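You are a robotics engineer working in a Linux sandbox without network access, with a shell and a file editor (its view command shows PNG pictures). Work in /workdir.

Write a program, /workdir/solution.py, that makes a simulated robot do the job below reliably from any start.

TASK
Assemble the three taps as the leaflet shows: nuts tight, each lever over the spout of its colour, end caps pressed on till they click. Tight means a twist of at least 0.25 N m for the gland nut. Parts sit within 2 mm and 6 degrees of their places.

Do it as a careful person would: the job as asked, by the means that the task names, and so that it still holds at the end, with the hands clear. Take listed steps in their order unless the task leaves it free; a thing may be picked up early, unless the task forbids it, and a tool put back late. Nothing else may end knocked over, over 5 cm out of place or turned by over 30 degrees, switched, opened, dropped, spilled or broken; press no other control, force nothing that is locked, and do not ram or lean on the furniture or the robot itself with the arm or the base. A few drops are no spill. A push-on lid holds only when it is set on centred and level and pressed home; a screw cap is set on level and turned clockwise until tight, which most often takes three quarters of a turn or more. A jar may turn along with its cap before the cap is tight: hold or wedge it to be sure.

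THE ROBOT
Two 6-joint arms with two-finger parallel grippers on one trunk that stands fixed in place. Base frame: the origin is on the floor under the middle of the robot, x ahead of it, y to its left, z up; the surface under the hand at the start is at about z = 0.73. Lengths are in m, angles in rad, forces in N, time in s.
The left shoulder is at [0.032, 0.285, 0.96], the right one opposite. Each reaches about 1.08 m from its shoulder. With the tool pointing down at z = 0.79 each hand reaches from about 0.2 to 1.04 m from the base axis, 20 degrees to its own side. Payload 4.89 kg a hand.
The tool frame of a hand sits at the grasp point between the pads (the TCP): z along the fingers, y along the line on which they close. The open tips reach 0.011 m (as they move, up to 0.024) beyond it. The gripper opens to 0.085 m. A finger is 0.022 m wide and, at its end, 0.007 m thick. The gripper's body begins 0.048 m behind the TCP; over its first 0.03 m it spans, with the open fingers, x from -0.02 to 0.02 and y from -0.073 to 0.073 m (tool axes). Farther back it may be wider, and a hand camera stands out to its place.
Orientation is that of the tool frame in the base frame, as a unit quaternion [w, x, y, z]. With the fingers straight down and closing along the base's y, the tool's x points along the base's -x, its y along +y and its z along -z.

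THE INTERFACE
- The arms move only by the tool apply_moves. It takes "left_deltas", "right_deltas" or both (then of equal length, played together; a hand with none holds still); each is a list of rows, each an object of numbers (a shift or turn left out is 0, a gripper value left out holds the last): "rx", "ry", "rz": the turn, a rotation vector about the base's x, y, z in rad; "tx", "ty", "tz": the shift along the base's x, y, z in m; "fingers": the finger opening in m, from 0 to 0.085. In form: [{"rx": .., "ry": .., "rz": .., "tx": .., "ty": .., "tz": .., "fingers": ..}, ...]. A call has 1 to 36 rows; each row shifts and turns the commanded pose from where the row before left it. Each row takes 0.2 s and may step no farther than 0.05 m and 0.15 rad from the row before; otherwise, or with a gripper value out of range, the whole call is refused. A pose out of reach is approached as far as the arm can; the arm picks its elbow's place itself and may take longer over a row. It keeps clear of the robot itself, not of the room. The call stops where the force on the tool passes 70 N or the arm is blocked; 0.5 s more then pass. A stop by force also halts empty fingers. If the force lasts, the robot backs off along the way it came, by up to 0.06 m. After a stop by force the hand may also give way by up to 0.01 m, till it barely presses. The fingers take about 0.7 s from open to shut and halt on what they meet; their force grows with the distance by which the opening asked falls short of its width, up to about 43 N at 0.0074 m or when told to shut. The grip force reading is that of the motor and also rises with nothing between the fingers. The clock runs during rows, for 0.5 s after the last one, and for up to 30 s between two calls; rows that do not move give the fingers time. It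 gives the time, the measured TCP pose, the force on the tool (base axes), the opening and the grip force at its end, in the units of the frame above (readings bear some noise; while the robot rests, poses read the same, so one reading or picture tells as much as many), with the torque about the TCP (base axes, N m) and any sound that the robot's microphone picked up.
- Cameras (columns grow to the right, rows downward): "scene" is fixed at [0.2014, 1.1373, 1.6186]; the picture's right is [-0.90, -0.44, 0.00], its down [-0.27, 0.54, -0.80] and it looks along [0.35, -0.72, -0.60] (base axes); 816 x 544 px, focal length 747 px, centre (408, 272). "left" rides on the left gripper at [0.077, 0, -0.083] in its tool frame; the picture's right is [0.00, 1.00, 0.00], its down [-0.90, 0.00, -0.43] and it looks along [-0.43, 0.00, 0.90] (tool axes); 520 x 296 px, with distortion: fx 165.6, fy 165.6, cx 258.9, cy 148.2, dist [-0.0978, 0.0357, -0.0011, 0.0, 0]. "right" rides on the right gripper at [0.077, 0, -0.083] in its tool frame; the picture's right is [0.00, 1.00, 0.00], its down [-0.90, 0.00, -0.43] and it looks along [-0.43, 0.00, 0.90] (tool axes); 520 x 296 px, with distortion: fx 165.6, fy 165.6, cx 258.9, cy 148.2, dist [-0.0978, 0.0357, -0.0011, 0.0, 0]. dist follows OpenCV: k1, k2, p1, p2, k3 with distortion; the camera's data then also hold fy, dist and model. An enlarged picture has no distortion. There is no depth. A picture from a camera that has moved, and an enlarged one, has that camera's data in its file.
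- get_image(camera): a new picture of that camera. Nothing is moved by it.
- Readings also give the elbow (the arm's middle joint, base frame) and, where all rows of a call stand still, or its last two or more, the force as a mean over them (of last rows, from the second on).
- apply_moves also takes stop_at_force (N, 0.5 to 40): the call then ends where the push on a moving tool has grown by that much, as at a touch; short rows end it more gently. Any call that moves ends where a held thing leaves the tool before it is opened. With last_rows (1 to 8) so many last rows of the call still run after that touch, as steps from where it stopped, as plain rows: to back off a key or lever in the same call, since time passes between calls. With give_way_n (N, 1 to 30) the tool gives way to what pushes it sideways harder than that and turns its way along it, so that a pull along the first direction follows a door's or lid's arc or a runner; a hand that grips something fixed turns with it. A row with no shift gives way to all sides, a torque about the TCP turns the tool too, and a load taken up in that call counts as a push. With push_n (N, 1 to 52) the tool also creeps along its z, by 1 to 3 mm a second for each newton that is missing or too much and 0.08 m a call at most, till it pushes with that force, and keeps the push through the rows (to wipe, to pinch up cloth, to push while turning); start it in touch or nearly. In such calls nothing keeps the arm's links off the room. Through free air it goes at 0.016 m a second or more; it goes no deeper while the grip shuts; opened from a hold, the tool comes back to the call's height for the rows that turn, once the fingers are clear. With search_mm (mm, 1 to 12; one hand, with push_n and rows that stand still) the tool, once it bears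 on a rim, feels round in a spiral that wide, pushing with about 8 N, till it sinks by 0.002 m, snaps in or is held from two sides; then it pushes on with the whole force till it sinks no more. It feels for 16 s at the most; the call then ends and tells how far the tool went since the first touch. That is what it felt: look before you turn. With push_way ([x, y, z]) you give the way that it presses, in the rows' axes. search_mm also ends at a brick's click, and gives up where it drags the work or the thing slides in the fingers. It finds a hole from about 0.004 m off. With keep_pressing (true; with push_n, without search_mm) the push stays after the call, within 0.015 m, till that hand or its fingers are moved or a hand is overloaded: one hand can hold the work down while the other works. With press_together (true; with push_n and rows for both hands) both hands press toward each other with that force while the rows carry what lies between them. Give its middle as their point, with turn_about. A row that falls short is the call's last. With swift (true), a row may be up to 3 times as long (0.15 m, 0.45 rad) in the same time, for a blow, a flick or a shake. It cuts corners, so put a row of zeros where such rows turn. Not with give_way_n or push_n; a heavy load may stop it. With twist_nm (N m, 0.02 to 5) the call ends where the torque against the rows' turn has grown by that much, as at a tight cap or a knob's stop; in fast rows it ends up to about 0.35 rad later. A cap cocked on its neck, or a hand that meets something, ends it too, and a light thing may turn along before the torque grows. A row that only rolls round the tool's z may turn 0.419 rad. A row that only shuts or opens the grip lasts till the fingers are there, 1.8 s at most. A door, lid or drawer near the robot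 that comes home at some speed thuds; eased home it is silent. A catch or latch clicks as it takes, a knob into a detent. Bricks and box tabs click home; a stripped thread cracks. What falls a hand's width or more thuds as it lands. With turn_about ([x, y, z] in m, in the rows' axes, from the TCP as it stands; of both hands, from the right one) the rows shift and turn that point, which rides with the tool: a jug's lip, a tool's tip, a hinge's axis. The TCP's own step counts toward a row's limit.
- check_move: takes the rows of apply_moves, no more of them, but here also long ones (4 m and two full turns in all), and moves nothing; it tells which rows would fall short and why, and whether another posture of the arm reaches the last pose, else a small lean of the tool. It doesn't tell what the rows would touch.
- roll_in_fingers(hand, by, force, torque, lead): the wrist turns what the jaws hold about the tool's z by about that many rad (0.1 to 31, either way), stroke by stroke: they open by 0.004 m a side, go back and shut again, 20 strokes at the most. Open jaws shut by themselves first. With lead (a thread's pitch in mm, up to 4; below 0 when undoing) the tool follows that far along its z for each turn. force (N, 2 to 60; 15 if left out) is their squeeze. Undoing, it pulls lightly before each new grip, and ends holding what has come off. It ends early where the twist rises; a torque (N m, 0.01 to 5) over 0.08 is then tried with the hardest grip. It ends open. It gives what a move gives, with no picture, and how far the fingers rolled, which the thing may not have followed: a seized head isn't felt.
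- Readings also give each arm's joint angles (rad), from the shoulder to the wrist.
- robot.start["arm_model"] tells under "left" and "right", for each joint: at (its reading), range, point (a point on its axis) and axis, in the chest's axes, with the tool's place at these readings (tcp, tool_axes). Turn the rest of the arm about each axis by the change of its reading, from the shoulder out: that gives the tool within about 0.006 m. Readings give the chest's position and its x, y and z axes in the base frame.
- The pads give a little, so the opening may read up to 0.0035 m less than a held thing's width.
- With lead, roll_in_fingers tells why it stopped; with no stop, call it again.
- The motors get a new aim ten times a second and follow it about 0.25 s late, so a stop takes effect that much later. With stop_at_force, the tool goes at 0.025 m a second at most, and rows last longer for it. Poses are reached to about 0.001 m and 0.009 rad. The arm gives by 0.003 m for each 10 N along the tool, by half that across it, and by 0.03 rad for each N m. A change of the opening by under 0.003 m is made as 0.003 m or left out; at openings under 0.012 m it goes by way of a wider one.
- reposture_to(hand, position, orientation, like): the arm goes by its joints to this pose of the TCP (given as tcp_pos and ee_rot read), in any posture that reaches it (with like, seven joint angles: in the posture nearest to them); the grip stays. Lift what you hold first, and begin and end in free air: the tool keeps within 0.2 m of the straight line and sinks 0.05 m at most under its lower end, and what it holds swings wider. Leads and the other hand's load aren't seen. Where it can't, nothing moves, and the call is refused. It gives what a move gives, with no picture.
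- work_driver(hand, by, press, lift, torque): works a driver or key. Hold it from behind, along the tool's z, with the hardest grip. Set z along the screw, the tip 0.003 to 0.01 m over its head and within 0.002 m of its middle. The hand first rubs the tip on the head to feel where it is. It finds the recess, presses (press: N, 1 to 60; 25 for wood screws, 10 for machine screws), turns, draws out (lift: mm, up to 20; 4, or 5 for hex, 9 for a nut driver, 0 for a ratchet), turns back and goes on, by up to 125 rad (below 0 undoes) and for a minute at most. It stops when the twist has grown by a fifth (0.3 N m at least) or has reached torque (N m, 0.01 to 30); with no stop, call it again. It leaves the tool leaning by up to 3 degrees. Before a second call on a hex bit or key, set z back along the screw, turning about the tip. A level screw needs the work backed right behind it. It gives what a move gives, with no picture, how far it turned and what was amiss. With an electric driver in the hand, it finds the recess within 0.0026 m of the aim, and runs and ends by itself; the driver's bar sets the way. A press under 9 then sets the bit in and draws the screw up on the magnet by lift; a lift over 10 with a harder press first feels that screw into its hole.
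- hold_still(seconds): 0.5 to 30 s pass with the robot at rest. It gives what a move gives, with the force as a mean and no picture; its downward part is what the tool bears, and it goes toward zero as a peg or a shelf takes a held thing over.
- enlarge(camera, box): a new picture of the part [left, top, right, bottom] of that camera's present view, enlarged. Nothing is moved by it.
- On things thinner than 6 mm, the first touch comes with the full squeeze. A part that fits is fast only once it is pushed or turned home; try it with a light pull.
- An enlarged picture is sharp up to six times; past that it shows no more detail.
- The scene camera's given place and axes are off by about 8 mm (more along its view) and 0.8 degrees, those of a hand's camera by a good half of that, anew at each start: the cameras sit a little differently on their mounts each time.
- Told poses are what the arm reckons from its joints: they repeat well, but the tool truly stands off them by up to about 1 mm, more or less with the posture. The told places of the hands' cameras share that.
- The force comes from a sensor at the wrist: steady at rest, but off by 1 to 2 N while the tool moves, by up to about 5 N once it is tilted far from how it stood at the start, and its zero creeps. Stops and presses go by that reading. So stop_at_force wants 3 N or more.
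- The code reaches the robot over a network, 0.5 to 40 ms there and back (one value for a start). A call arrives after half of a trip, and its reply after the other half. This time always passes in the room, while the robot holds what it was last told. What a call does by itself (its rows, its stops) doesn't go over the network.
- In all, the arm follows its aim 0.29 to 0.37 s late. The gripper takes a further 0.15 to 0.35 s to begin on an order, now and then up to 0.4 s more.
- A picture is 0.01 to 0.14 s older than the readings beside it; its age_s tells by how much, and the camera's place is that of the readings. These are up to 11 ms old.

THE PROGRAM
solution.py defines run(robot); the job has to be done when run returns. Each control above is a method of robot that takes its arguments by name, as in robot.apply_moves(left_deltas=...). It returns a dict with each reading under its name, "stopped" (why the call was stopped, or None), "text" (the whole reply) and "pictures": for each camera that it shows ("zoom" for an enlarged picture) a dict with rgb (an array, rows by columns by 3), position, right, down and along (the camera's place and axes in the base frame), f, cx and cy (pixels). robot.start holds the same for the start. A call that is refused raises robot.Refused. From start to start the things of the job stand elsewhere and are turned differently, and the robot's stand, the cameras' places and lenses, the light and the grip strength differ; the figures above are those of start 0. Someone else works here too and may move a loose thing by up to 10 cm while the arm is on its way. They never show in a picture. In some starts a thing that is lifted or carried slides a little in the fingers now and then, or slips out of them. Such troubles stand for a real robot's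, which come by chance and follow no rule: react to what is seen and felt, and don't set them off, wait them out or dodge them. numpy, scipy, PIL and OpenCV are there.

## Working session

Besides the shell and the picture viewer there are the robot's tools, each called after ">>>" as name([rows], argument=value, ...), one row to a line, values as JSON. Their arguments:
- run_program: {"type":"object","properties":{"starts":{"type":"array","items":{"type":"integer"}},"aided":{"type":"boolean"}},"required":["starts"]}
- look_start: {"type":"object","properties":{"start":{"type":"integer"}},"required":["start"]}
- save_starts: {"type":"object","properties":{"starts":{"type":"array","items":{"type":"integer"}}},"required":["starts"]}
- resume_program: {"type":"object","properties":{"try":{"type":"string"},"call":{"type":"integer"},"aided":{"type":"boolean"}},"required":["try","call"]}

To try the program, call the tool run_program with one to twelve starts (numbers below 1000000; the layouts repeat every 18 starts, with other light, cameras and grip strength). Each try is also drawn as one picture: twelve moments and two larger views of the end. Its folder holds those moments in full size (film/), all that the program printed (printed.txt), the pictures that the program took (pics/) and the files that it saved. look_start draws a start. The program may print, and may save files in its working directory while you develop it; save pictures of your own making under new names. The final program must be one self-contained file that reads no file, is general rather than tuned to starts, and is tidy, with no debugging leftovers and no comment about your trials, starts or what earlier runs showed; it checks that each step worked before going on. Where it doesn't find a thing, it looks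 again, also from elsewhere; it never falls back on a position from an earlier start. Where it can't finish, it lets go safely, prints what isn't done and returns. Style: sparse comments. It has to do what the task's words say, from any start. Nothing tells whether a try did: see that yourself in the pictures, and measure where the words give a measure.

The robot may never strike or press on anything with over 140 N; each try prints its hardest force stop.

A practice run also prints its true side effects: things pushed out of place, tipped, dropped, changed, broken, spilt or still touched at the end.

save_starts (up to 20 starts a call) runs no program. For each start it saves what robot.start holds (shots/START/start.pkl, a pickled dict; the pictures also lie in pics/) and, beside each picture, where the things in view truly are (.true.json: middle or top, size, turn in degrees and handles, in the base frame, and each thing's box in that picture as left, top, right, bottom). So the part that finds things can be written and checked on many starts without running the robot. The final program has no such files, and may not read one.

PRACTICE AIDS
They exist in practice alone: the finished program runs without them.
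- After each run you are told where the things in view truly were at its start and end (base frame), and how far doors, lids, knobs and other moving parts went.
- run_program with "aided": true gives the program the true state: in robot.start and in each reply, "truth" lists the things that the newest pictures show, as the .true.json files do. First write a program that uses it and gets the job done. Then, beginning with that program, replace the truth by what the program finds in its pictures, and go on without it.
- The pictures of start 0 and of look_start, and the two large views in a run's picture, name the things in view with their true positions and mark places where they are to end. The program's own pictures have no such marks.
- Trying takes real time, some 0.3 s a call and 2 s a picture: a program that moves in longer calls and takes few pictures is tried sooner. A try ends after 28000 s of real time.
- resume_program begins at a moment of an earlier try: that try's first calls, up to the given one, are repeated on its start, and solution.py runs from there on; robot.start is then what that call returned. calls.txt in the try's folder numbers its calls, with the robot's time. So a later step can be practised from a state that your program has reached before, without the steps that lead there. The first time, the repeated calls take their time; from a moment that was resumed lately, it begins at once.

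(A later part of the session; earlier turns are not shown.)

```bash
cd /workdir && cat src/50_bench.py
```

```text
# ---------------------------------------------------------------- what is known of the bench

def sheet(xs, ys, z):
    return np.array([(x, y, z) for x in xs for y in ys])


BAR_TOPS = np.vstack([sheet(*(np.linspace(*span, 2 + int(np.ptp(span) / 0.01)) for span in block[:2]), block[2, 1])
                      for block in BAR.blocks])
BAND = sheet((-0.003, 0, 0.003), (-0.031, -0.034, -0.037), -0.040)
LEAFLET_WIDTH, LEAFLET_GAP, LEAFLET_SLOPE = 0.44, 0.026, 63 * DEG


class Room:
    """The free space among the things on the bench."""

    def __init__(self, bench, but=None):
        self.mat = bench.mat
        parts = [part for part in bench.parts if part is not but and (part.score > 0.75 or part in bench.loose(part.kind))]
        clouds = [bench.leaflet()] + [carry(part.T, part.kind.shape.points[::3]) for part in parts]
        if bench.taps:
            clouds.append(carry(bench.bar, BAR_TOPS))
            clouds += [carry(tap, STACKS[stage].points[::3]) for tap, stage in zip(bench.taps, bench.stages)]
        self.cloud = np.vstack(clouds)

    def around(self, tool, boxes):
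        """The least distance from the boxes to any thing."""
        points = carry(inverse(tool), self.cloud)
        points = points[np.abs(points[:, :2]).max(1) < 0.16, None]
        gaps = np.maximum(np.maximum(boxes[..., 0] - points, points - boxes[..., 1]), 0)
        return math.sqrt((gaps ** 2).sum(2).min(initial=0.06 ** 2))

    def under(self, tool, boxes):
        """The least height of the boxes over the mat or the table."""
        corners = carry(tool, [corner for box in boxes for corner in itertools.product(*box)])
        return (corners[:, 2] - self.mat.floor(corners)).min()

    def clearance(self, tool, boxes):
        return min(self.around(tool, boxes), self.under(tool, boxes))


class Bench:
    def __init__(self, mat):
        self.mat, self.parts, self.fallen, self.doubted = mat, [], set(), []
        self.leaflet_span = (-0.7, 0.7)
        self.taps, self.stages, self.colours = [], [0, 0, 0], []

    @property
    def bar(self):
        return self.mat.bar

    def set_taps(self, places):
        axes = spin(heading(places[2] - places[0]))
        self.taps = [pose(place, axes) for place in places]
        self.mat.bar = pose(np.mean(places, 0), axes)

    def leaflet(self):
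        rise = np.array([math.cos(LEAFLET_SLOPE), 0, math.sin(LEAFLET_SLOPE)])
        foot = sheet([self.mat.half[0] + LEAFLET_GAP], np.arange(*self.leaflet_span, 0.015), TABLE - MAT_TOP)
        return carry(self.mat.T, np.vstack([foot + length * rise for length in np.arange(0, 0.33, 0.015)]))

    def survey_floor(self, views):
        """Measures the mat, and where the leaflet's foot runs behind it."""
        plans = [Plan(view) for view in views]
        self.mat.fit(np.vstack([plan.green() for plan in plans]))
        bins = np.arange(-0.8, 0.8, 0.01)
        edge = np.zeros(len(bins) + 1)
        for plan in plans:
            local = self.mat.local(plan.grid)
            strip = np.abs(local[..., 0] - self.mat.half[0] - 0.055) < 0.038
            strength = cv2.blur(plan.field(TABLE)[..., 0], (1, 9))
            np.maximum.at(edge, np.digitize(local[strip][:, 1], bins), strength[strip])
        width = round(LEAFLET_WIDTH / 0.01)
        first = bins[np.convolve(edge[1:], np.ones(width), "valid").argmax()]
        self.leaflet_span = (first - 0.01, first + LEAFLET_WIDTH + 0.02)

    def hides(self, point, eye):
        return not unhidden(point[None], eye, [(BAR, self.bar)])[0]

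    def vacant(self, grid, floor, height, eye):
        """Where on the grid a loose part could lie on this floor, with its top in sight."""
        x, y = np.moveaxis(self.mat.local(grid), -1, 0)
        behind = (x > self.mat.half[0] + LEAFLET_GAP + 0.01) & (y > self.leaflet_span[0]) & (y < self.leaflet_span[1])
        free = ~behind & (np.abs(self.mat.floor(grid) - floor) < 0.007)
        for tap in self.taps:
            free &= np.linalg.norm(grid - tap[:2, 3], axis=2) > 0.025
        tops = np.c_[grid[free], np.full(free.sum(), floor + height)]
        free[free] = unhidden(tops, eye, [(BAR, self.bar)])
        return free

    def note_parts(self, views):
        """Replaces the parts in the views' field by those that the views show now."""
        found = [cross_checked(part, views) if part.kind not in (CARTRIDGES, CAPS) and abs(part.T[2, 2]) < 0.5 else part
                 for view in views for part in spot(view, self)]
        for part in found:
            part.score -= 0.15 * sum(other.kind is part.kind and other.overlaps(part) for other in self.doubted)
            if part.kind is CARTRIDGES and part.tilt < 45 * DEG and part.score > 0.8:
                part.score += 0.15  # seen aslant, a standing one also passes for a lying one
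        candidates = [part for part in found if part.score > 0.55] + [part for part in self.parts if not part.shown_by(views)]
        self.parts = []
        for part in sorted(candidates, key=lambda part: -part.score):
            if not any(part.overlaps(other) for other in self.parts):
                self.parts.append(part)

    def needed(self, kind):
        return sum(stage <= KINDS.index(kind) for stage in self.stages)

    def loose(self, kind, colour=None):
        """The parts of this kind, as many as are still needed, that were seen best."""
        parts = [part for part in self.parts if part.kind is kind and colour in (None, part.colour)]
        return sorted(parts, key=lambda part: -part.score)[:1 if colour else self.needed(kind)]

    def find_bar(self, views):
        """Looks for three taps in a row."""
        sightings = {stage: [] for stage in self.stages}
        for stage, seen in sightings.items():
            stack = STACKS[stage]
            patterns = [stencil(stack, pose(axes=axes)) for axes in headings(np.eye(3), 24 if stage > 4 else 8)]
            for view in views:
                for peak in Plan(view).peaks(patterns, RIM_TOP, 4):
                    T, score = locate(stack, [peak], [view], 4 * MM, [0.01, 0.01, 0.001, 0.001, 0.001, 0.1])
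                    if score > 0.3:
                        seen.append((T[:3, 3], score))
        rows = []
        for (a, a_score), (c, c_score) in itertools.product(*(sightings[stage] for stage in self.stages[::2])):
            if abs(apart(a, c) - 2 * PITCH) < 0.02 and (not self.colours or (c - a) @ self.bar[:3, 0] > 0):
                rows += [(a_score + b_score + c_score, np.array([a, b, c]))
                         for b, b_score in sightings[self.stages[1]] if apart(b, (a + c) / 2) < 0.018]
        if rows:
            self.set_taps(max(rows, key=lambda row: row[0])[1])
        return bool(rows)

    def read_colours(self, views):
        """Finds the coloured bands, which also tell on which side of the bar the spouts are."""
        row = np.array([tap[:3, 3] for tap in self.taps])
        bands, places = max(((self.bands(places, views), places) for places in (row, row[::-1])), key=lambda side: np.ptp(side[0]))
        if np.diff(np.sort(bands)).min() < 0.1:
            raise Missing("the spouts' colours are not to be seen")
        self.colours = [("blue", "white", "orange")[rank] for rank in bands.argsort().argsort()]
        self.set_taps(places)

    def bands(self, places, views):
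        """How warm in colour the band on each spout is."""
        axes, values = spin(heading(places[2] - places[0])), []
        for place in places:
            tap = pose(place, axes)
            points, seen = carry(tap, BAND), []
            for view in views:
                if (view.shows(view.pixel(points)) & unhidden(points, view.eye, [(HOUSING, tap)])).all():
                    seen.append(np.median(warmth(colours([view], points))))
            values.append(np.median(seen or [0]))
        return np.array(values)


# ---------------------------------------------------------------- grasps and places

Grasp = namedtuple("Grasp", "tool opening pitch cost")


class Load(namedtuple("Load", "kind T")):
    @property
    def width(self):
        return self.kind.hold(self.T)[0]


def pad_cover(kind, T, tool):
    """How long a stretch of the part's waist lies between the pads."""
    held = inverse(tool) @ T
    width, waist = kind.hold(held)
    x, _, z = carry(held, waist * [1, 1, 0] + np.arange(*kind.waist, 0.25 * MM)[:, None] * UP).T
    return 0.25 * MM * np.sum((np.abs(x) < 0.0105) & (z < tip_reach(width)))


def fouled(kind, T, tool):
    """Whether the pads would also close on a stretch of the part that is wider than its waist."""
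    held = inverse(tool) @ T
    width, _ = kind.hold(held)
    x, y, z = carry(held, kind.shape.points).T
    return ((np.abs(x) < 0.013) & (z < tip_reach(width) + MM) & (np.abs(y) > width / 2 + 0.002)).any()


def grasp_pose(part, axes, pitch, offset, mat):
    """The tool as deep over the part's waist as the floor and the part's shoulder allow."""
    kind = part.kind
    width, waist = kind.hold(axes.T @ part.T[:3, :3])
    half = np.ptp(kind.waist) / 2
    cos, sin = abs(math.cos(pitch)), abs(math.sin(pitch))
    depth = (half - 1.7 * MM) * cos + 0.008 * sin
    if kind is CARTRIDGES:
        depth = min(depth, (half - 0.011 * sin) / max(cos, 0.1))
    tips = pose(carry(part.T, waist) + axes @ [offset, 0, depth], axes)
    if pitch or part.tilt < 3 * DEG:
        ys = np.array([0, 0.007, 0.014]) + width / 2
        corners = carry(tips, sheet(np.linspace(-0.011, 0.011, 9), np.r_[ys, -ys], 0))
        lack = (mat.floor(corners) + 1.3 * MM - corners[:, 2]).max()
        tips = tips @ pose(max(lack, 0) / axes[2, 2] * UP)
    return tips @ pose(-tip_reach(width) * UP)


def grasps(arm, part, bench, square=False):
    """Ways for the arm to take the part, the best first; `square` ones come along the part's axis."""
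    kind, axis = part.kind, part.T[:3, 2]
    if kind is LEVERS:
        closings = [side * way for way in part.T[:3, :2 - square].T for side in SIGNS]
    elif abs(axis[2]) > math.cos(3 * DEG):
        closings = [np.cross(axis, along(angle)) for angle in np.radians(np.arange(0, 360, 15))]
    else:
        closings = [side * turn(axis * swivel * DEG) @ np.cross(axis, UP) for side in SIGNS for swivel in (0, 18, -18)]
    pitches = [0] if square else np.radians(np.arange(-180, 180, 9))
    room, options = Room(bench, part), []
    for closing, pitch in itertools.product(closings, pitches):
        axes = frame(closing, -axis) @ turn([0, pitch, 0])
        if between(axes[:, 2], -UP) > 56 * DEG:
            continue
        for offset in (0, -0.005, 0.005, -0.0075, 0.0075) if pitch or bench.mat.beyond(part.middle) > -0.015 else (0,):
            tool = grasp_pose(part, axes, pitch, offset, bench.mat)
            cover = pad_cover(kind, part.T, tool)
            if cover > 3.2 * MM and not fouled(kind, part.T, tool):
                corners = carry(inverse(part.T) @ tool, sheet((-0.011, 0.011), (0,), tip_reach(kind.width)))
                overhang = max(0, -corners[:, 2].min()) * (abs(pitch) < 60 * DEG)
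                cost = abs(pitch) + 0.1 * arm.askew(tool) + 3 * abs(axes[2, 1]) + 20 * abs(offset) + 50 * overhang
                options.append((cost + 150 * max(0, 5.5 * MM - cover), tool, pitch))
    ranked = []
    for cost, tool, pitch in options:
        width, _ = kind.hold(inverse(tool) @ part.T)
        for play in (0.013, 0.007):
            boxes = hand(width + play)
            gap = room.around(tool, boxes)
            if gap > 0.001 and room.under(tool, boxes[3:]) > 0.008:
                cost += 50 * max(0, 0.008 - gap) + 50 * (0.013 - play) + 0.5 * bench.hides(part.middle, arm.eye(tool))
                ranked.append(Grasp(tool, width + play, pitch, cost + 0.2 * (width > kind.width)))
                break
    for grasp in sorted(ranked, key=lambda grasp: grasp.cost):
        if arm.reaches(grasp.tool, above(grasp, part)):
            yield grasp


def above(grasp, part):
    """The pose on the way in at which the fingertips are still clear of the part."""
    nearest = carry(inverse(grasp.tool) @ part.T, part.kind.shape.points)[:, 2].min()
    return grasp.tool @ pose((nearest - 0.024 - 0.022) * UP)


def entry(kind):
    """The height over the rim from which the part's foot is lowered by feel."""
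    return 0.005 if kind is CARTRIDGES else 0.050


def home(kind):
    """The height over the rim under which the part's foot has arrived, but for screwing or pressing."""
    return kind.seat + {NUTS: 0.008, CAPS: 0.004}.get(kind, 0.0028)


def fittings(arm, load, tap):
    """Poses of the tool that hold the part at the entry to the tap, the handiest first."""
    count = {LEVERS: 1, CARTRIDGES: 2}.get(load.kind, 12)
    tools = [tap @ pose(entry(load.kind) * UP, axes) @ inverse(load.T) for axes in headings(np.eye(3), count)]
    return filter(arm.reaches, sorted(tools, key=arm.askew))


def free_spots(bench, worker, kind, near, but=None):
    """Places on the mat with room round them that the worker gets at with ease, the best first."""
    mat, cloud = bench.mat, Room(bench, but).cloud
    spots = carry(mat.T, sheet(*(np.arange(0.05 - half, half - 0.045, 0.02) for half in mat.half), 0))
    room = KDTree(cloud[:, :2]).query(spots[:, :2])[0] - kind.size
    distance = np.linalg.norm((spots - worker.base)[:, :2], axis=1)
    cost = np.linalg.norm((spots - near)[:, :2], axis=1) + 6 * np.maximum(0.08 - room, 0) + np.maximum(distance - 0.72, 0)
    usable = (room > 0.025) & (distance > 0.42) & (distance < 0.84)
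    return spots[usable][cost[usable].argsort()]


def placings(arm, load, spot, bench, worker, upright):
    """Poses of the tool that set the part down there: upright, or on its side with its top toward the worker."""
    kind, room = load.kind, Room(bench)
    outward = worker.outward(spot)
    if upright:
        turns = [frame(along(arm.outward(spot) + angle * DEG), UP)
                 for angle in (90, -90, 60, 120, -60, -120, 30, 150, -30, -150, 0, 180)]
    else:
        turns = [frame(side * along(outward + angle + math.pi / 2), -along(outward + angle))
                 for angle in (0, 0.5, -0.5) for side in SIGNS]
    tools = []
    for relief in (0, 0.3, 0.55) if upright and kind is not CARTRIDGES else (0,):  # a flat part falls level by itself
        some = []
        for axes in turns:
            axes = axes @ frame(load.T[1, :3], UP).T
            axes = turn(relief * turn_vector(aligning(axes @ load.T[2, :3], -UP))) @ axes
            T = pose(spot - axes @ kind.middle * [1, 1, 0] - (kind.shape.points @ axes[2]).min() * UP, axes)
            some.append(T @ inverse(load.T))
        tools += sorted(some, key=arm.askew)
    boxes = hand(load.width + 0.013)
    for tool in tools:
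        tool = shifted(tool, max(0, -room.under(tool, hand(load.width)[:1])) * UP)
        fits = room.around(tool, boxes) > 0.01 and room.under(tool, boxes[3:]) > 0.008
        if fits and between(tool[:3, 2], -UP) < 60 * DEG and arm.reaches(tool, shifted(tool, 0.03 * UP)):
            yield tool
```

```bash
cd /workdir && cat src/35_parts.py
```

```text
# ---------------------------------------------------------------- the parts

TABLE, MAT_TOP, PLATE_TOP, RIM_TOP = 0.730, 0.7375, 0.7463, 0.8253
PITCH = 0.095
FLIP = turn([math.pi, 0, 0])
ON_SIDE = turn([0, math.pi / 2, 0])


def leanings(*angles):
    return [np.eye(3)] + [turn(angle * DEG * along(k * 45 * DEG)) for angle in angles for k in range(8)]


def headings(axes, count, span=2 * math.pi):
    return [spin(k * span / count) @ axes for k in range(count)]


class Kind:
    """A sort of part, measured in mm.

    width and waist: where the pads hold it; seat: its foot's height over the rim once it is fitted;
    usual: the agreement of a good fit; face: points that show its colour;
    rests and upsets: the common ways for it to lie, and those after a fall.
    """

    def __init__(self, name, shape, width, waist, seat, usual, face, rests=None, upsets=None):
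        self.name, self.shape, self.usual, self.keyed = name, shape, usual, rests is not None
        self.width, self.waist, self.seat, self.face = width * MM, np.array(waist) * MM, seat * MM, np.array(face) * MM
        self.rests = leanings(25) if rests is None else rests
        self.upsets = [FLIP] + headings(ON_SIDE, 16) if upsets is None else upsets
        self.height = shape.points[:, 2].max()
        self.girth = max(self.width, 2 * shape.tubes[:, 1].max(initial=0))
        self.middle = (shape.points.min(0) + shape.points.max(0)) / 2
        self.size = np.linalg.norm(shape.points - self.middle, axis=1).max()

    def hold(self, T):
        """The width between the pads and the point midway between them, for a pose T in the tool's axes."""
        if self.shape is LEVER and abs(T[1, 1]) > 0.7:
            return 0.0655, np.array([0, -0.01935, self.waist.mean()])
        return self.width, self.waist.mean() * UP


KINDS = CARTRIDGES, RINGS, NUTS, COLLARS, LEVERS, CAPS = (
    Kind("cartridge", CARTRIDGE, 15.8, (28.5, 50), -27.3, 0.52, [(0, 0, z) for z in range(44, 64, 3)],
         headings(np.eye(3), 4, math.pi) + headings(turn([0, 92 * DEG, 0]) @ spin(60 * DEG), 48), []),
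    Kind("sealing ring", RING, 28.5, (0, 7.5), 0, 0.74, arc(12, 7.6), upsets=headings(ON_SIDE, 8, math.pi)),
    Kind("gland nut", NUT, 43, (1, 19), -7, 0.8, arc(15, 19.8)),
    Kind("collar", COLLAR, 38, (0, 8), 12.5, 0.7, arc(11.7, 11)),
    Kind("lever", LEVER, 27, (0, 13), 24.7, 0.78, [(x, y, 4) for x in (-5.5, 0, 5.5) for y in range(-45, 10, 5)],
         headings(np.eye(3), 48), headings(ON_SIDE, 48)),
    Kind("end cap", CAP, 19.4, (0, 9), 38.5, 0.9, arc(4, 10.8), upsets=[FLIP]))
STACKS = list(itertools.accumulate(KINDS, lambda stack, kind: stack.under(kind.shape, kind.seat), initial=HOUSING))


class Part:
    """A loose part as the views show it."""

    def __init__(self, kind, T, views):
        self.kind, self.T = kind, T
        self.score = agreement(kind.shape, T, views) / kind.usual
        standing = not kind.keyed and abs(T[2, 2]) < 0.5
        face = colours(views, self.core() + 0.45 * kind.width * UP if standing else carry(T, kind.face))
        around = colours(views, self.middle + arc(kind.size / MM + 6, 0) * MM)
        self.tint = tint(np.median(face, 0))
        self.shade = np.median(face.max(1)) / np.median(around.max(1))
        self.mottle = np.percentile(np.abs(tint(face) - self.tint).sum(1), 60)
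        self.warmth = max(np.percentile(warmth(face), [20, 80]), key=abs)

    @property
    def middle(self):
        return carry(self.T, self.kind.middle)

    @property
    def tilt(self):
        return between(self.T[:3, 2], UP)

    @property
    def colour(self):
        return "orange" if self.warmth > 0.19 else "blue" if self.warmth < -0.12 else "white"

    def looks_right(self):
        brass, green = brassy(self.tint), greenish(self.tint, 0.06)
        if self.kind is LEVERS:
            return self.mottle < 0.15 and not green
        if self.kind in (CARTRIDGES, NUTS):
            return brass
        return not brass and not green and (self.kind is not RINGS or self.shade < 0.8)

    def core(self):
        ends = [[0, 0, 0.007], [0, -0.045, 0.007]] if self.kind is LEVERS else [[0, 0, 0], [0, 0, self.kind.height]]
        return carry(self.T, np.linspace(*ends, 8))

    def shown_by(self, views):
        core = self.core()
        return [view for view in views if view.shows(view.pixel(core), 45).all() and unhidden(core, view.eye, view.hiders).all()]

    def overlaps(self, other):
        gaps = np.linalg.norm(self.core()[:, None, :2] - other.core()[:, :2], axis=2)
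        return gaps.min() < 0.35 * (self.kind.girth + other.kind.girth)


def colours(views, points):
    return np.vstack([view.sample(view.pixel(points)[None])[0] for view in views]) + 2


def shine(view, middle):
    """How much brighter the top of a cap on its side is than all round it."""
    top = np.percentile(colours([view], middle + np.vstack([arc(r, 6) for r in (1, 3, 5, 7)]) * MM).max(1), 95)
    return (top - np.percentile(colours([view], middle + arc(19, -6) * MM).max(1), 85)) / (top + 10)


def tint(colour):
    """The shares of red, green and blue."""
    return colour / colour.sum(-1, keepdims=True)


def warmth(colour):
    return tint(colour) @ [1, 0, -1]


def greenish(colour, by=0.045):
    return tint(colour)[..., 1] - tint(colour)[..., ::2].max(-1) > by


def brassy(colour):
    return (warmth(colour) > 0.1) & (tint(colour) @ [0, 1, -1] > 0.06)


# ---------------------------------------------------------------- searching from above

STEP = 1.4 * MM


def stencil(shape, T):
    """The shape's edges from above, in layers: the height and the kernel of each."""
    points, ways = shape.edges(T, 0.35 * UP)
    flat = np.linalg.norm(ways[:, :2], axis=1) > 0.7
    points, ways = points[flat], ways[flat]
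    weights = doubled(ways[:, 1::-1] * [1, -1] / np.linalg.norm(ways[:, :2], axis=1)[:, None]) / len(points)
    layer = (points[:, 2].max() - points[:, 2]) // (0.016 if np.ptp(points[:, 2]) > 0.04 else 1)
    half = math.ceil(np.abs(points[:, :2]).max() / STEP) + 1
    layers = []
    for inside in (layer == k for k in set(layer)):
        kernel = np.zeros((2 * half + 1,) * 2, np.complex64)
        np.add.at(kernel, tuple(np.rint(points[inside, 1::-1].T / STEP).astype(int) + half), weights[inside])
        layers.append((points[inside, 2].mean(), np.dstack([kernel.real, -kernel.imag])))
    return T, layers


@functools.cache
def stencils(kind, upset):
    poses = [pose(-axes @ kind.middle * [1, 1, 0] - (kind.shape.points @ axes[2]).min() * UP, axes)
             for axes in (kind.upsets if upset else kind.rests)]
    return [stencil(kind.shape, T) for T in poses]


class Plan:
    """A view redrawn as if from straight above."""

    def __init__(self, view):
        self.view, self.fields = view, {}
        corners = view.on_level(view.size * np.array([[0, 0], [1, 0], [0, 1], [1, 1]]), MAT_TOP)[:, :2]
        middle = view.on_level(view.size / 2, MAT_TOP)[:2]
        corners = np.clip(corners, middle - 0.3, middle + 0.3)
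        self.grid = np.dstack(np.meshgrid(*(np.arange(a, b, STEP) for a, b in zip(corners.min(0), corners.max(0)))))

    def image(self, z):
        uv = self.view.pixel(np.dstack([self.grid, np.full(self.grid.shape[:2], z)]))
        return self.view.sample(uv), self.view.shows(uv)

    def field(self, z):
        level = round(z / 0.004)
        if level not in self.fields:
            image, valid = self.image(level * 0.004)
            field = edge_field(image, valid) * valid
            self.fields[level] = np.dstack([field.real, field.imag])
        return self.fields[level]

    def green(self):
        """The points that the mat covers."""
        image, valid = self.image(MAT_TOP)
        mask = (valid & greenish(cv2.blur(image, (3, 3)) + 4)).astype(np.uint8)
        mask = cv2.morphologyEx(mask, cv2.MORPH_OPEN, np.ones((13, 13)))
        _, labels, stats, _ = cv2.connectedComponentsWithStats(mask)
        return self.grid[(mask > 0) & (stats[labels, cv2.CC_STAT_AREA] > 0.15 * mask.sum())]

    def contrast(self, z, size):
        """How far things of about this radius stand out from their surroundings, which a straight edge does not."""
        image = np.clip(self.image(z)[0], 0, 255).astype(np.uint8)
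        usual = cv2.medianBlur(image, 4 * round(size / STEP) + 1).astype(np.float32)
        return np.abs(image - usual).max(2) / (np.maximum(image, usual).max(2) + 10)

    def patches(self, mask, least, most, allowed):
        """The middles of the mask's compact patches, for a range of areas in square mm."""
        _, _, stats, middles = cv2.connectedComponentsWithStats(mask.astype(np.uint8))
        areas, lengths = stats[:, cv2.CC_STAT_AREA] * (STEP / MM) ** 2, stats[:, 2:4].max(1) * STEP / MM
        cells = [(round(v), round(u)) for u, v in middles[(areas > least) & (areas < most) & (lengths ** 2 < 6 * areas)]]
        return [self.grid[cell] for cell in cells if allowed[cell]]

    def spindles(self, floor, allowed):
        """Poses of standing cartridges, one under each small patch of brass."""
        image, valid = self.image(floor + 0.054)
        return [pose([*place, floor]) for place in self.patches(valid & brassy(cv2.blur(image, (3, 3)) + 2), 80, 900, allowed)]

    def glints(self, floor, allowed):
        """Poses of caps on their sides, which mirror the floor and so show only as small bright patches."""
        image, valid = self.image(floor + 0.016)
        mask = valid & (self.contrast(floor + 0.016, CAPS.size) > 0.2) & ~greenish(image + 2)
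        return [pose(np.r_[place, floor] - ON_SIDE @ CAPS.middle, ON_SIDE) for place in self.patches(mask, 50, 400, allowed)]

    def peaks(self, patterns, floor, count, allowed=True):
        """The likeliest poses of a shape that lies on the floor as one of the stencils shows it."""
        best, which = np.full(self.grid.shape[:2], -1, np.float32), np.zeros(self.grid.shape[:2], int)
        for index, (_, layers) in enumerate(patterns if np.any(allowed) else []):
            heat = 0
            for height, kernel in layers:
                padded = cv2.copyMakeBorder(self.field(floor + height), *[len(kernel) // 2] * 4, cv2.BORDER_CONSTANT)
                heat = heat + cv2.matchTemplate(padded, kernel, cv2.TM_CCORR)
            which[heat > best] = index
            best = np.maximum(best, heat)
        found, best = [], best * allowed
        while len(found) < count and best.max() > 0.17:
            at = np.unravel_index(best.argmax(), best.shape)
            found.append(shifted(patterns[which[at]][0], np.r_[self.grid[at], floor]))
            cv2.circle(best, (int(at[1]), int(at[0])), round(0.016 / STEP), -1, -1)
        return found


class Mat:
    """The mat's rectangle, whose x axis runs across it away from the robot, and the bar on it."""

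    def __init__(self, points):
        self.bar = None
        self.fit(points)

    def fit(self, points):
        centre, _, angle = cv2.minAreaRect(points.astype(np.float32))
        self.T = pose([*centre, MAT_TOP], spin(wrapped(angle * DEG, math.pi / 2)))
        self.half = np.abs((points - centre) @ self.T[:2, :2]).max(0)

    def local(self, points):
        return (points[..., :2] - self.T[:2, 3]) @ self.T[:2, :2]

    def beyond(self, points):
        """How far the points lie outside the mat."""
        return (np.abs(self.local(points)) - self.half).max(-1)

    def floor(self, points):
        level = np.where(self.beyond(points) < 0.002, MAT_TOP, TABLE)
        if self.bar is not None:
            local = (points[..., :2] - self.bar[:2, 3]) @ self.bar[:2, :2]
            level = np.where(((local > PLATE[:2, 0]) & (local < PLATE[:2, 1])).all(-1), PLATE_TOP, level)
        return level

    def rests(self, kind, T):
        """The poses like T in which a part can lie there: level, or sloping off an edge."""
        middle = carry(T, kind.middle)
        if abs(T[2, 2]) > 0.5:
            T = turned(T, aligning(T[:3, 2], UP * np.sign(T[2, 2])), middle)
        low = carry(T, kind.shape.points)[:, 2].min()
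        poses = [shifted(T, (self.floor(middle) - low) * UP)]
        local = self.local(middle)
        for axis in (0, 1):
            if -0.008 < abs(local[axis]) - self.half[axis] < kind.size + 0.004 and not (kind is CARTRIDGES and T[2, 2] > 0.5):
                hinge = np.cross(UP, self.T[:3, axis] * np.sign(local[axis]))
                for slope in (9, 16, 23, 30):
                    sloping = turned(T, turn(hinge * slope * DEG), middle)
                    poses.append(shifted(sloping, (TABLE - carry(sloping, kind.shape.points)[:, 2].min()) * UP))
        return poses


def turnings(kind, T, flips=True):
    """The pose, and those that look much like it from above."""
    middle = carry(T, kind.middle)
    if kind is CARTRIDGES:
        return [T @ pose(axes=axes) for axes in headings(np.eye(3), 12, math.pi)]
    if kind is CAPS and abs(T[2, 2]) < 0.5:
        return [turned(T, axes, middle) for axes in headings(np.eye(3), 24)]
    if flips and kind not in (RINGS, LEVERS) or abs(T[2, 2]) < 0.5:
        return [T, turned(T, turn(math.pi * T[:3, 1]), middle)]
    return [T]


def spot(view, bench):
    """The parts still needed that the view may show; those that fell may also lie on the bar's plate."""
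    plan, parts = Plan(view), []
    for kind in filter(bench.needed, KINDS):
        fallen = kind in bench.fallen
        for floor in [MAT_TOP - 0.002] + [PLATE_TOP] * fallen:
            allowed = bench.vacant(plan.grid, floor, kind.height, view.eye)
            peaks = plan.peaks(stencils(kind, False), floor, 8, allowed)
            if kind is CARTRIDGES:
                peaks += plan.spindles(floor, allowed)
            elif fallen:
                marked = cv2.blur(plan.contrast(floor + 0.01, kind.size), (round(kind.size / STEP),) * 2) > 0.1
                peaks += plan.peaks(stencils(kind, True), floor, 8, allowed & marked)
            for peak in peaks:
                if Part(kind, peak, [view]).looks_right():
                    guesses = [rest for T in turnings(kind, peak, fallen) for rest in bench.mat.rests(kind, T)]
                    play = [0.01, 0.01, 0.002, 0.02, 0.02, 0.1] if peak[2, 2] > 0.5 else [0.004] * 3 + [0.05] * 3
                    parts.append(Part(kind, locate(kind.shape, guesses, [view], 5 * MM, play, 2)[0], [view]))
            for glint in plan.glints(floor, allowed) if kind is CAPS and fallen else []:
                parts.append(Part(kind, bench.mat.rests(kind, glint)[0], [view]))
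                parts[-1].score = 0.54 + 0.4 * shine(view, parts[-1].middle)
    return [part for part in parts if part.score > 0.6 and part.looks_right() and not bench.hides(part.middle, part.middle + UP)]


def cross_checked(part, views):
    """Many edges pass for a small part on its side, so that counts by what all the views of it agree on."""
    views = part.shown_by(views)
    if views:
        T, _ = locate(part.kind.shape, [part.T], views, 3 * MM, [0.003] * 3 + [0.05] * 3)
        part = Part(part.kind, T, views)
    part.score *= 0.85 if len(views) > 1 else 0.7
    return part


def measure(part, views, bench):
    """The part as these close views show it, or None if they do not."""
    kind = part.kind
    guesses = [rest for T in turnings(kind, part.T) for rest in bench.mat.rests(kind, T)]
    if kind is not CARTRIDGES:
        guesses += [turned(guesses[0], axes, part.middle) for axes in leanings(15)[1:]]
    T, _ = locate(kind.shape, guesses + [part.T], views, 0.014, [0.02, 0.02, 0.003, 0.15, 0.15, 0.2], 6)
    if abs(T[2, 2]) > math.cos(4 * DEG):
        level = turned(T, aligning(T[:3, 2], UP * np.sign(T[2, 2])), carry(T, kind.middle))
        T = refine(kind.shape, level, views, [0.02, 0.02, 0.003, 1e-4, 1e-4, 0.2], level)
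    seen = Part(kind, T, views)
    least = 0.45 if part.score > 0.8 and apart(seen.middle, part.middle) < 0.002 else 0.58
    agreed = min(agreement(kind.shape, T, [view]) for view in views) > 0.78 * least * kind.usual
    return seen if agreed and seen.score > least and seen.looks_right() else None


def centred(kind, T):
    """A part's pose in the tool's axes, once the pads have drawn it square between them."""
    waist = carry(T, kind.hold(T)[1])
    T = turned(T, aligning(T[:3, 2], T[:3, 2] * [1, 0, 1]), waist)
    if kind is LEVERS:
        across = T[:3, np.abs(T[1, :2]).argmax()]
        T = turned(T, aligning(across, across * [0, 1, 0]), waist)
    elif not kind.keyed:
        T = pose(T[:3, 3], frame(np.array([0.0, 1.0, 0.0]), T[:3, 2]))
    return shifted(T, [0, -waist[1], 0])


def measure_held(kind, held, opening, view):
    """The held part's pose in the tool's axes and its agreement; it may have slid or swung since."""
    shape, tool = oval_ring(opening) if kind is RINGS else kind.shape, view.tool
    play = [0.01, 0.01, 0.0008, 0.02, 0.02, 0.05]
    T, score = max((locate(shape, [tool @ held], [view], reach, play) for reach in (0.002, 0.008)), key=lambda fit: fit[1])
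    waist = carry(held, kind.hold(held)[1])
    others = [tool @ shifted(turned(held, turn([0, swing * DEG, 0]), waist), slip * MM * UP)
              for swing in (0, 5, -5, 10, -10, 17, -17, 26, -26) for slip in (0, 2.5, -2.5, 5, 8)]
    other, other_score = locate(shape, others[1:], [view], 0.012, play, 6)
    if other_score > score + 0.04:
        T, score = other, other_score
    return inverse(tool) @ T, score


def rough_mat(picture):
    """The mat as the scene camera shows it."""
    plan = Plan(View(picture, np.zeros(6)))
    plan.grid = np.dstack(np.meshgrid(np.arange(0.3, 1.25, STEP), np.arange(-0.95, 0.95, STEP)))
    return Mat(plan.green())
```

```bash
cd /workdir && cat src/40_arm.py && cat dev/trace.py && cat dev/build.sh && cat dev/fake.py
```

```text
# ---------------------------------------------------------------- one arm with its camera

class Arm:
    def __init__(self, robot, readings, side, mat):
        self.robot, self.readings, self.side = robot, readings, side
        model = robot.start["arm_model"][side]
        chest = pose(readings["chest position"], np.array(readings["chest axes"]).T)
        self.used = [i for i, axis in enumerate(model["axis"]) if any(axis)]
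        self.zero = np.array(model["at"])[self.used]
        self.limits = np.array(model["range"])[self.used] + [0.08, -0.08]
        self.limits[2, 0] += 0.15
        self.hinges = carry(chest, model["point"])[self.used]
        self.hinge_axes = np.array(model["axis"])[self.used] @ chest[:3, :3].T
        self.zero_tool = chest @ pose(model["tcp"], Rotation.from_matrix(np.array(model["tool_axes"]).T).as_matrix())
        self.base = self.hinges[0]
        # Furniture may stand beside the bench, so the wrist keeps to a lane a little wider than the mat.
        ends = mat.T[1, 3] + (mat.half[1] + 0.235) * np.array(SIGNS)
        self.lane = np.sort(np.r_[ends, self.forward(self.joints)[2][1]])[[0, 2]]
        self.rest = pose([self.base[0] + 0.26, self.base[1] * 1.35, TABLE + 0.34], downward(0))
        inward = (shifted(self.rest, [0, -share * self.base[1], 0]) for share in np.arange(0, 1.3, 0.05))
        self.gate = next(filter(self.reaches, inward), self.tool)
        self.parked = False
        self.lens = robot.start["pictures"][side]
        self.camera = inverse(self.tool) @ camera_pose(self.lens)
        self.mount = np.zeros(6)
        self.sounds = []
        self.load = None
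        self.calibrated = False

    def reading(self, name):
        return np.array(self.readings[f"{self.side}_{name}"])

    @property
    def tool(self):
        w, x, y, z = self.reading("ee_rot")
        return pose(self.reading("tcp_pos"), Rotation.from_quat([x, y, z, w]).as_matrix())

    @property
    def opening(self):
        return float(self.reading("opening"))

    @property
    def joints(self):
        return self.reading("joint angles")[self.used]

    def forward(self, joints):
        """The tool's pose at these joint angles, its Jacobian and the wrist's place."""
        T, hinges, axes = np.eye(4), [], []
        for hinge, axis, angle in zip(self.hinges, self.hinge_axes, joints - self.zero):
            hinges.append(carry(T, hinge))
            axes.append(T[:3, :3] @ axis)
            T = T @ turned(np.eye(4), turn(axis * angle), hinge)
        T = T @ self.zero_tool
        return T, np.c_[np.cross(axes, T[:3, 3] - np.array(hinges)), axes].T, hinges[3]

    def solve(self, goal):
        """The joint angles for this pose, or None where it is out of easy reach."""
        joints = self.zero.copy()
        joints[0] += self.hinge_axes[0, 2] * (heading(goal[:3, 3] - self.base)
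                                              - heading(self.zero_tool[:3, 3] - self.base))
        joints[5] += turn_vector(inverse(self.forward(joints)[0]) @ goal)[2] * self.roll_sign
        for _ in range(25):
            T, jacobian, wrist = self.forward(joints)
            error = np.r_[goal[:3, 3] - T[:3, 3], turn_vector(goal[:3, :3] @ T[:3, :3].T)]
            if np.abs(error).max() < 1e-4:
                joints[5] = wrapped(joints[5])
                inside = ((joints > self.limits[:, 0]) & (joints < self.limits[:, 1])).all()
                return joints if inside and 0.4 < joints[4] < 2.75 and self.lane[0] <= wrist[1] <= self.lane[1] else None
            step = np.linalg.solve(jacobian.T @ jacobian + 1e-5 * np.eye(6), jacobian.T @ error)
            joints += step / max(1, np.abs(step).max() / 0.5)
            joints[2] = max(joints[2], 0.1)
        return None

    @property
    def roll_sign(self):
        return np.sign(self.hinge_axes[5] @ self.zero_tool[:3, 2])

    def reaches(self, *goals):
        return all(self.solve(goal) is not None for goal in goals)

    def within_reach(self, T):
        """The pose, drawn toward the arm's base until the arm gets there."""
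        inward = along(heading(self.base - T[:3, 3]))
        nearer = (shifted(T, back * inward) for back in np.r_[0:0.04:0.004, 0.04:0.4:0.015])
        return next((T for T in nearer if self.reaches(T)), T)

    def outward(self, point):
        return heading(point - self.base)

    def askew(self, tool):
        """How far the hand is turned from facing away from the arm's base."""
        return abs(wrapped(facing_of(tool) - self.outward(tool[:3, 3])))

    def call(self, control, **arguments):
        reply = getattr(self.robot, control)(**arguments)
        self.readings.update(reply)
        self.sounds += re.findall(r"^heard: (.*)", reply["text"], re.MULTILINE)
        return reply

    def rows(self, rows, **options):
        """Plays the rows; tells why they were stopped, if they were."""
        for first in range(0, len(rows), 36):
            stopped = self.call("apply_moves", **{f"{self.side}_deltas": rows[first:first + 36]}, **options)["stopped"]
            if stopped:
                return stopped
        return None

    def course(self, goals, stride):
        """For each goal, the poses on a straight line to it, turning the way that the wrist allows."""
        legs, T, joints = [], self.tool, self.joints
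        for goal in goals:
            ahead = self.solve(goal)
            way = goal[:3, 3] - T[:3, 3]
            relative = T[:3, :3].T @ goal[:3, :3]
            swing = aligning(UP, relative[:, 2])
            roll = turn_vector(swing.T @ relative)[2]
            if ahead is not None:
                by_joint = (ahead[5] - joints[5]) * self.roll_sign
                roll += 2 * math.pi * round((by_joint - roll) / (2 * math.pi))
                joints = ahead
            swing = turn_vector(swing)
            count = math.ceil(max(np.linalg.norm(way) / stride, math.hypot(roll, *swing) / 0.14, 1))
            legs.append([pose(T[:3, 3] + way * share, T[:3, :3] @ turn(swing * share) @ spin(roll * share))
                         for share in np.arange(count + 1) / count])
            T = goal
        return legs

    def go(self, *goals, stride=0.04, fingers=None, **options):
        """Moves through the goals, with a short halt at each."""
        legs = [[row(b[:3, 3] - a[:3, 3], turn_vector(b @ inverse(a))) for a, b in itertools.pairwise(leg)] + [row()]
                for leg in self.course(goals, stride)]
        if fingers is not None:
            legs[len(legs) // 2][0]["fingers"] = fingers
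        return self.rows(sum(legs, []) + [row()] * (stride > 0.01), **options)

    def touch(self, way, force=5.0):
        """Feels its way that far; tells whether something stopped it."""
        return bool(self.go(shifted(self.tool, way), stride=0.003, stop_at_force=force))

    def push(self, force, **options):
        self.rows([row()] * 5, push_n=force, push_way=[0, 0, -1], **options)

    def settle(self, goal, point):
        """Goes to the goal and trims what is left of the error at `point`, given in the tool's axes."""
        self.go(goal)
        for _ in range(3):
            error = carry(goal, point) - carry(self.tool, point)
            if np.linalg.norm(error[:2]) < 0.35 * MM:
                break
            self.rows([row(error + 2 * MM * UP), row(-2 * MM * UP)])

    def grip(self, opening):
        for _ in range(3):
            if not self.rows([{"fingers": float(np.clip(opening, 0, 0.085))}]):
                break
        return self.opening

    def holds(self):
        return bool(self.load) and self.grips() and -0.005 < self.opening - self.load.width < 0.003

    def grips(self):
        return self.opening > 0.003 and self.reading("gripper_force") > 1

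    def box(self, tool, points):
        """The part of the camera's picture that holds these points, were the tool there."""
        x, y, z = carry(inverse(tool @ self.camera @ pose(self.mount[:3], turn(self.mount[3:]))), points).T
        x, y = x / np.maximum(z, 1e-3), y / np.maximum(z, 1e-3)
        k1, k2 = self.lens["dist"][:2]
        squared = np.minimum(x * x + y * y, 3)
        bend = self.lens["f"] * (1 + k1 * squared + k2 * squared ** 2)
        u, v = self.lens["cx"] + bend * x, self.lens["cy"] + bend * y
        return np.array([u.min(), v.min(), u.max(), v.max()])

    def sees(self, tool, point, radius):
        """Whether the point and its surroundings lie in the clear part of the picture, were the tool there."""
        camera = tool @ self.camera
        ray = point - camera[:3, 3]
        box = self.box(tool, point + radius * np.r_[camera[:3, :2].T, -camera[:3, :2].T])
        height, width = self.lens["rgb"].shape[:2]
        framed = box[0] > 0.15 * width and box[1] > 0 and box[2] < 0.85 * width and box[3] < 0.68 * height
        return framed and between(ray, -UP) < 55 * DEG

    def look(self, point, radius):
        """An enlarged picture of what lies within `radius` of the point."""
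        camera = self.tool @ self.camera
        box = self.box(self.tool, point + radius * np.r_[camera[:3, :2].T, -camera[:3, :2].T])
        size = np.array(self.lens["rgb"].shape[1::-1])
        half = np.minimum(size / 2, size * max((box[2:] - box[:2]) / size / 2))
        middle = np.clip((box[:2] + box[2:]) / 2, half, size - half)
        box = np.rint(np.r_[middle - half, middle + half]).astype(int).tolist()
        view = View(self.robot.enlarge(camera=self.side, box=box)["pictures"]["zoom"], self.mount, self.camera)
        view.hiders += self.hiders(view.tool)
        return view

    def hiders(self, tool):
        held = [(self.load.kind.shape, tool @ self.load.T)] if self.load else []
        return [(fingers(self.opening), tool)] + held

    def bulk(self, opening):
        """Boxes round the hand and what it holds."""
        if not self.load:
            return hand(opening)
        points = carry(self.load.T, self.load.kind.shape.points)
        return np.r_[hand(opening), [np.c_[points.min(0), points.max(0)]]]

    def eye(self, tool):
        return (tool @ self.camera)[:3, 3]


def tip_reach(opening):
    """How far the fingertips reach beyond the TCP."""
    return np.interp(opening / MM, [0, 18, 30, 44, 60, 85], [24, 24.2, 23.5, 21.6, 18.6, 11]) * MM


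def fingers(opening):
    inner, tip = opening / MM / 2 + 0.5, tip_reach(opening) / MM
    return Shape(blocks=[(-12, 12, *sorted((side * inner, side * (inner + 14))), tip - 70, tip + 0.5) for side in SIGNS])


def hand(opening):
    """Boxes, in the tool's axes, that hold the fingers, the gripper, its camera and the wrist."""
    half = opening / MM / 2
    tiers = [(11, half + 8, 24), (12, half + 15, 6), (14, half + 24, -12), (20, 73, -35), (48, 48, -75), (68, 68, -170)]
    boxes = [(-x, x, -y, y, -320, z) for x, y, z in tiers] + [(0, 100, -25, 25, -135, -62)]
    return np.reshape(boxes, (-1, 3, 2)) * MM


def row(shift=(0, 0, 0), rotation=(0, 0, 0)):
    return dict(zip(("tx", "ty", "tz", "rx", "ry", "rz"), map(float, (*shift, *rotation))))



# ---- dev tracing
import pickle, time, traceback
np.set_printoptions(precision=1, suppress=True, linewidth=200, legacy='1.25')
LOG = []; JOB = []; T0 = time.time()
def dbg(*a):
    with open('trace.txt', 'a') as f: print('%6.0f' % (JOB[0].arms[0].readings['clock'] if JOB else 0), *a, file=f)
def keep(tag, shape, T, views):
    with open('log.pkl', 'ab') as f:
        pickle.dump((tag, shape.__dict__, T, [{**v.__dict__, 'smooth': None, 'fields': {}, 'rgb': v.rgb.astype(np.uint8), 'hiders': [(h.__dict__, p) for h, p in v.hiders]} for v in views]), f)
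def pp(p): return '%s %s tilt%.0f yaw%.0f s%.2f w%.2f sh%.2f' % (p.kind.name, p.middle * 1000, p.tilt / DEG, heading(p.T[:3, 0]) / DEG, p.score, p.warmth, p.shade)
def wrap(owner, name, after=None, before=None):
    f = owner[name] if isinstance(owner, dict) else getattr(owner, name)
    def g(*a, **k):
        if before: before(*a, **k)
        r = f(*a, **k)
        if after: after(r, *a, **k)
        return r
    if isinstance(owner, dict): owner[name] = g
    else: setattr(owner, name, g)
G = globals(); LAST = {}
wrap(G, 'locate', lambda r, shape, guesses, views, *a: LAST.update(r=r, shape=shape, guess=guesses[0], views=views))
def last(tag):
    keep(tag, LAST['shape'], LAST['r'][0], LAST['views']); o = inverse(LAST['guess']) @ LAST['r'][0]
    return 'off %s rot %s score %.2f' % (o[:3, 3] * 1000, turn_vector(o) / DEG, LAST['r'][1])
wrap(Job, '__init__', lambda r, s, robot: JOB.append(s))
wrap(Job, 'calibrate', lambda r, s, arm, marks: dbg('calibrated', arm.side, arm.mount * 1000, r.ravel() * 1000))
def _notes(r, s, views):
    dbg('parts:', len(s.parts), 'mat', s.mat.T[:2, 3] * 1000, s.mat.half * 2000, 'leaflet', np.array(s.leaflet_span) * 1000)
    for p in sorted(s.parts, key=lambda p: KINDS.index(p.kind)): dbg('    ', pp(p))
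wrap(Bench, 'note_parts', _notes)
wrap(Bench, 'find_bar', lambda r, s, views: dbg('find_bar', r, s.taps and (s.bar[:3, 3] * 1000, round(heading(s.bar[:3, 0]) / DEG, 1))))
wrap(Bench, 'read_colours', lambda r, s, views: dbg('colours', s.colours, s.bands(np.array([T[:3, 3] for T in s.taps]), views) * 100, s.bands(np.array([T[:3, 3] for T in s.taps])[::-1], views) * 100, 'taps', np.array([T[:3, 3] for T in s.taps]).ravel() * 1000))
def _measure(r, part, views, bench):
    T = r.T if r else LAST['r'][0]; keep('measure ' + part.kind.name + ('' if r else ' FAIL'), part.kind.shape, T, views)
    dbg('  measured', pp(r or Part(part.kind, T, views)), [round(float(agreement(part.kind.shape, T, [v])), 2) for v in views], 'moved %.1f' % (apart(T[:3, 3], part.T[:3, 3]) * 1000), '' if r else 'FAIL')
wrap(G, 'measure', _measure)
def _held(r, kind, held, opening, view):
    keep('held ' + kind.name, oval_ring(opening) if kind is RINGS else kind.shape, view.tool @ r[0], [view])
    dbg('  held', r[0][:3, 3] * 1000, 'd', (r[0] - held)[:3, 3] * 1000, 'tilt %.1f' % (between(r[0][:3, 2], -UP) / DEG), 'score %.2f' % r[1])
wrap(G, 'measure_held', _held)
wrap(Job, 'mount', before=lambda s, i, p: dbg('MOUNT', KINDS[s.bench.stages[i]].name, i, 'perched' if p else '', 'real %.0f cpu %.0f' % (time.time() - T0, time.process_time())))
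wrap(Job, 'pick', before=lambda s, arm, part, g, *a: dbg('  pick', arm.side, 'facing %.0f pitch %.0f open %.0f cost %.2f' % (facing_of(g.tool) / DEG, g.pitch / DEG, g.opening * 1000, g.cost)))
wrap(Job, 'set_down', lambda r, s, arm, tool, *a: dbg('  set down', arm.side, pp(s.bench.parts[-1])))
wrap(Job, 'sight_tap', lambda r, s, i, tool: dbg('  tap', r, last('tap')))
def _on_tap(r, s, i, views):
    for v in views: v.hiders.append((STACKS[s.bench.stages[i]], s.bench.taps[i]))
    k = KINDS[s.bench.stages[i]]; T = r.T if r else LAST['r'][0]; keep('seated ' + k.name + ('' if r else ' FAIL'), k.shape, T, views)
    o = inverse(s.bench.taps[i] @ pose(k.seat * UP)) @ T
    dbg('  seated' if r else '  seated FAIL', len(views), 'off', o[:3, 3] * 1000, 'rot', turn_vector(o) / DEG, 's%.2f' % Part(k, T, views).score, 'through %.2f' % LAST.pop('through', -9))
wrap(G, 'showing_through', lambda r, *a: LAST.update(through=r))
wrap(Job, 'on_tap', _on_tap)
wrap(Job, 'recover', before=lambda s, t, *a: dbg('TROUBLE', repr(t), '' if isinstance(t, Trouble) else ''.join(traceback.format_exception(t))))
wrap(Job, 'slide_bar', lambda r, s, shift: dbg('slid bar', shift * 1000, s.bench.bar[:3, 3] * 1000))
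wrap(Job, 'unload', lambda r, s, arm: dbg('  unloaded', r * 1000))
wrap(Job, 'search', before=lambda s, p, a: dbg('SEARCH', p * 1000, a))
wrap(Job, 'finish', before=lambda s: dbg('FINISH', s.bench.stages, 'real %.0f cpu %.0f' % (time.time() - T0, time.process_time())))
_survey = Job.survey
def survey_(s, a):
    dbg('SURVEY', a)
    try: _survey(s, a)
    except Exception as e: dbg('SURVEY FAILED', ''.join(traceback.format_exception(e))); raise
Job.survey = survey_
def _call(r, arm, control, **k):
    opts = {a: b for a, b in k.items() if not a.endswith('deltas') and a != 'hand'}
    rows = k.get(arm.side + '_deltas', [])
    extra = [l for l in r['text'].split('\n') if l and not l.startswith(('left_', 'right_', 'chest', 'clock', 'left joints', 'right joints'))]
    if opts or extra or (len(rows) == 1 and list(rows[0]) == ['fingers']):
        s = JOB[0]; foot = ''
        if arm.load and s.bench.taps:
            p = (arm.tool @ arm.load.T)[:3, 3]; t = min(s.bench.taps, key=lambda T: apart(T[:3, 3], p))
            foot = 'foot %s' % ((p - t[:3, 3]) * 1000) if apart(t[:3, 3], p) < 0.02 else 'z %.1f' % (p[2] * 1000)
        else: foot = 'tcp %s' % (arm.tool[:3, 3] * 1000)
        opts.pop('push_way', None)
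        dbg('   ', opts or (rows[0] if len(rows) == 1 else 'move'), foot, 'F', arm.reading('wrist_force'), 'o %.1f g %.0f' % (arm.opening * 1000, arm.reading('gripper_force')), [e.replace('the force on the tool changed by as much as was asked; the commanded pose now lies on the row\'s line, as far along as the tool got', 'touch')[:150] for e in extra] or '')
wrap(Arm, 'call', _call)
#!/bin/bash
# build.sh [extra dev files...] : concatenates src (+ extras) into solution.py
cd /workdir; cat src/*.py > dev/lib.py; cat dev/lib.py "$@" > solution.py; python3 -m py_compile solution.py
import sys; sys.path.insert(0,'/workdir/dev')
from util import *
class R:
    Refused=KeyError
def mkpart(kind,T,colour=0):
    p=Part.__new__(Part); p.kind=kind; p.T=T; p.score=1; p.warmth=colour; return p
def mkjob(layout,taps,mat,span):
    r=R(); r.start=pickle.load(open(f'/workdir/shots/{layout}/start.pkl','rb'))
    j=Job(r); b=j.bench
    b.mat.T=pose([*mat,MAT_TOP]); b.mat.half=np.array([.175,.4595]); b.leaflet_span=span
    b.set_taps(np.array(taps)); return j
```

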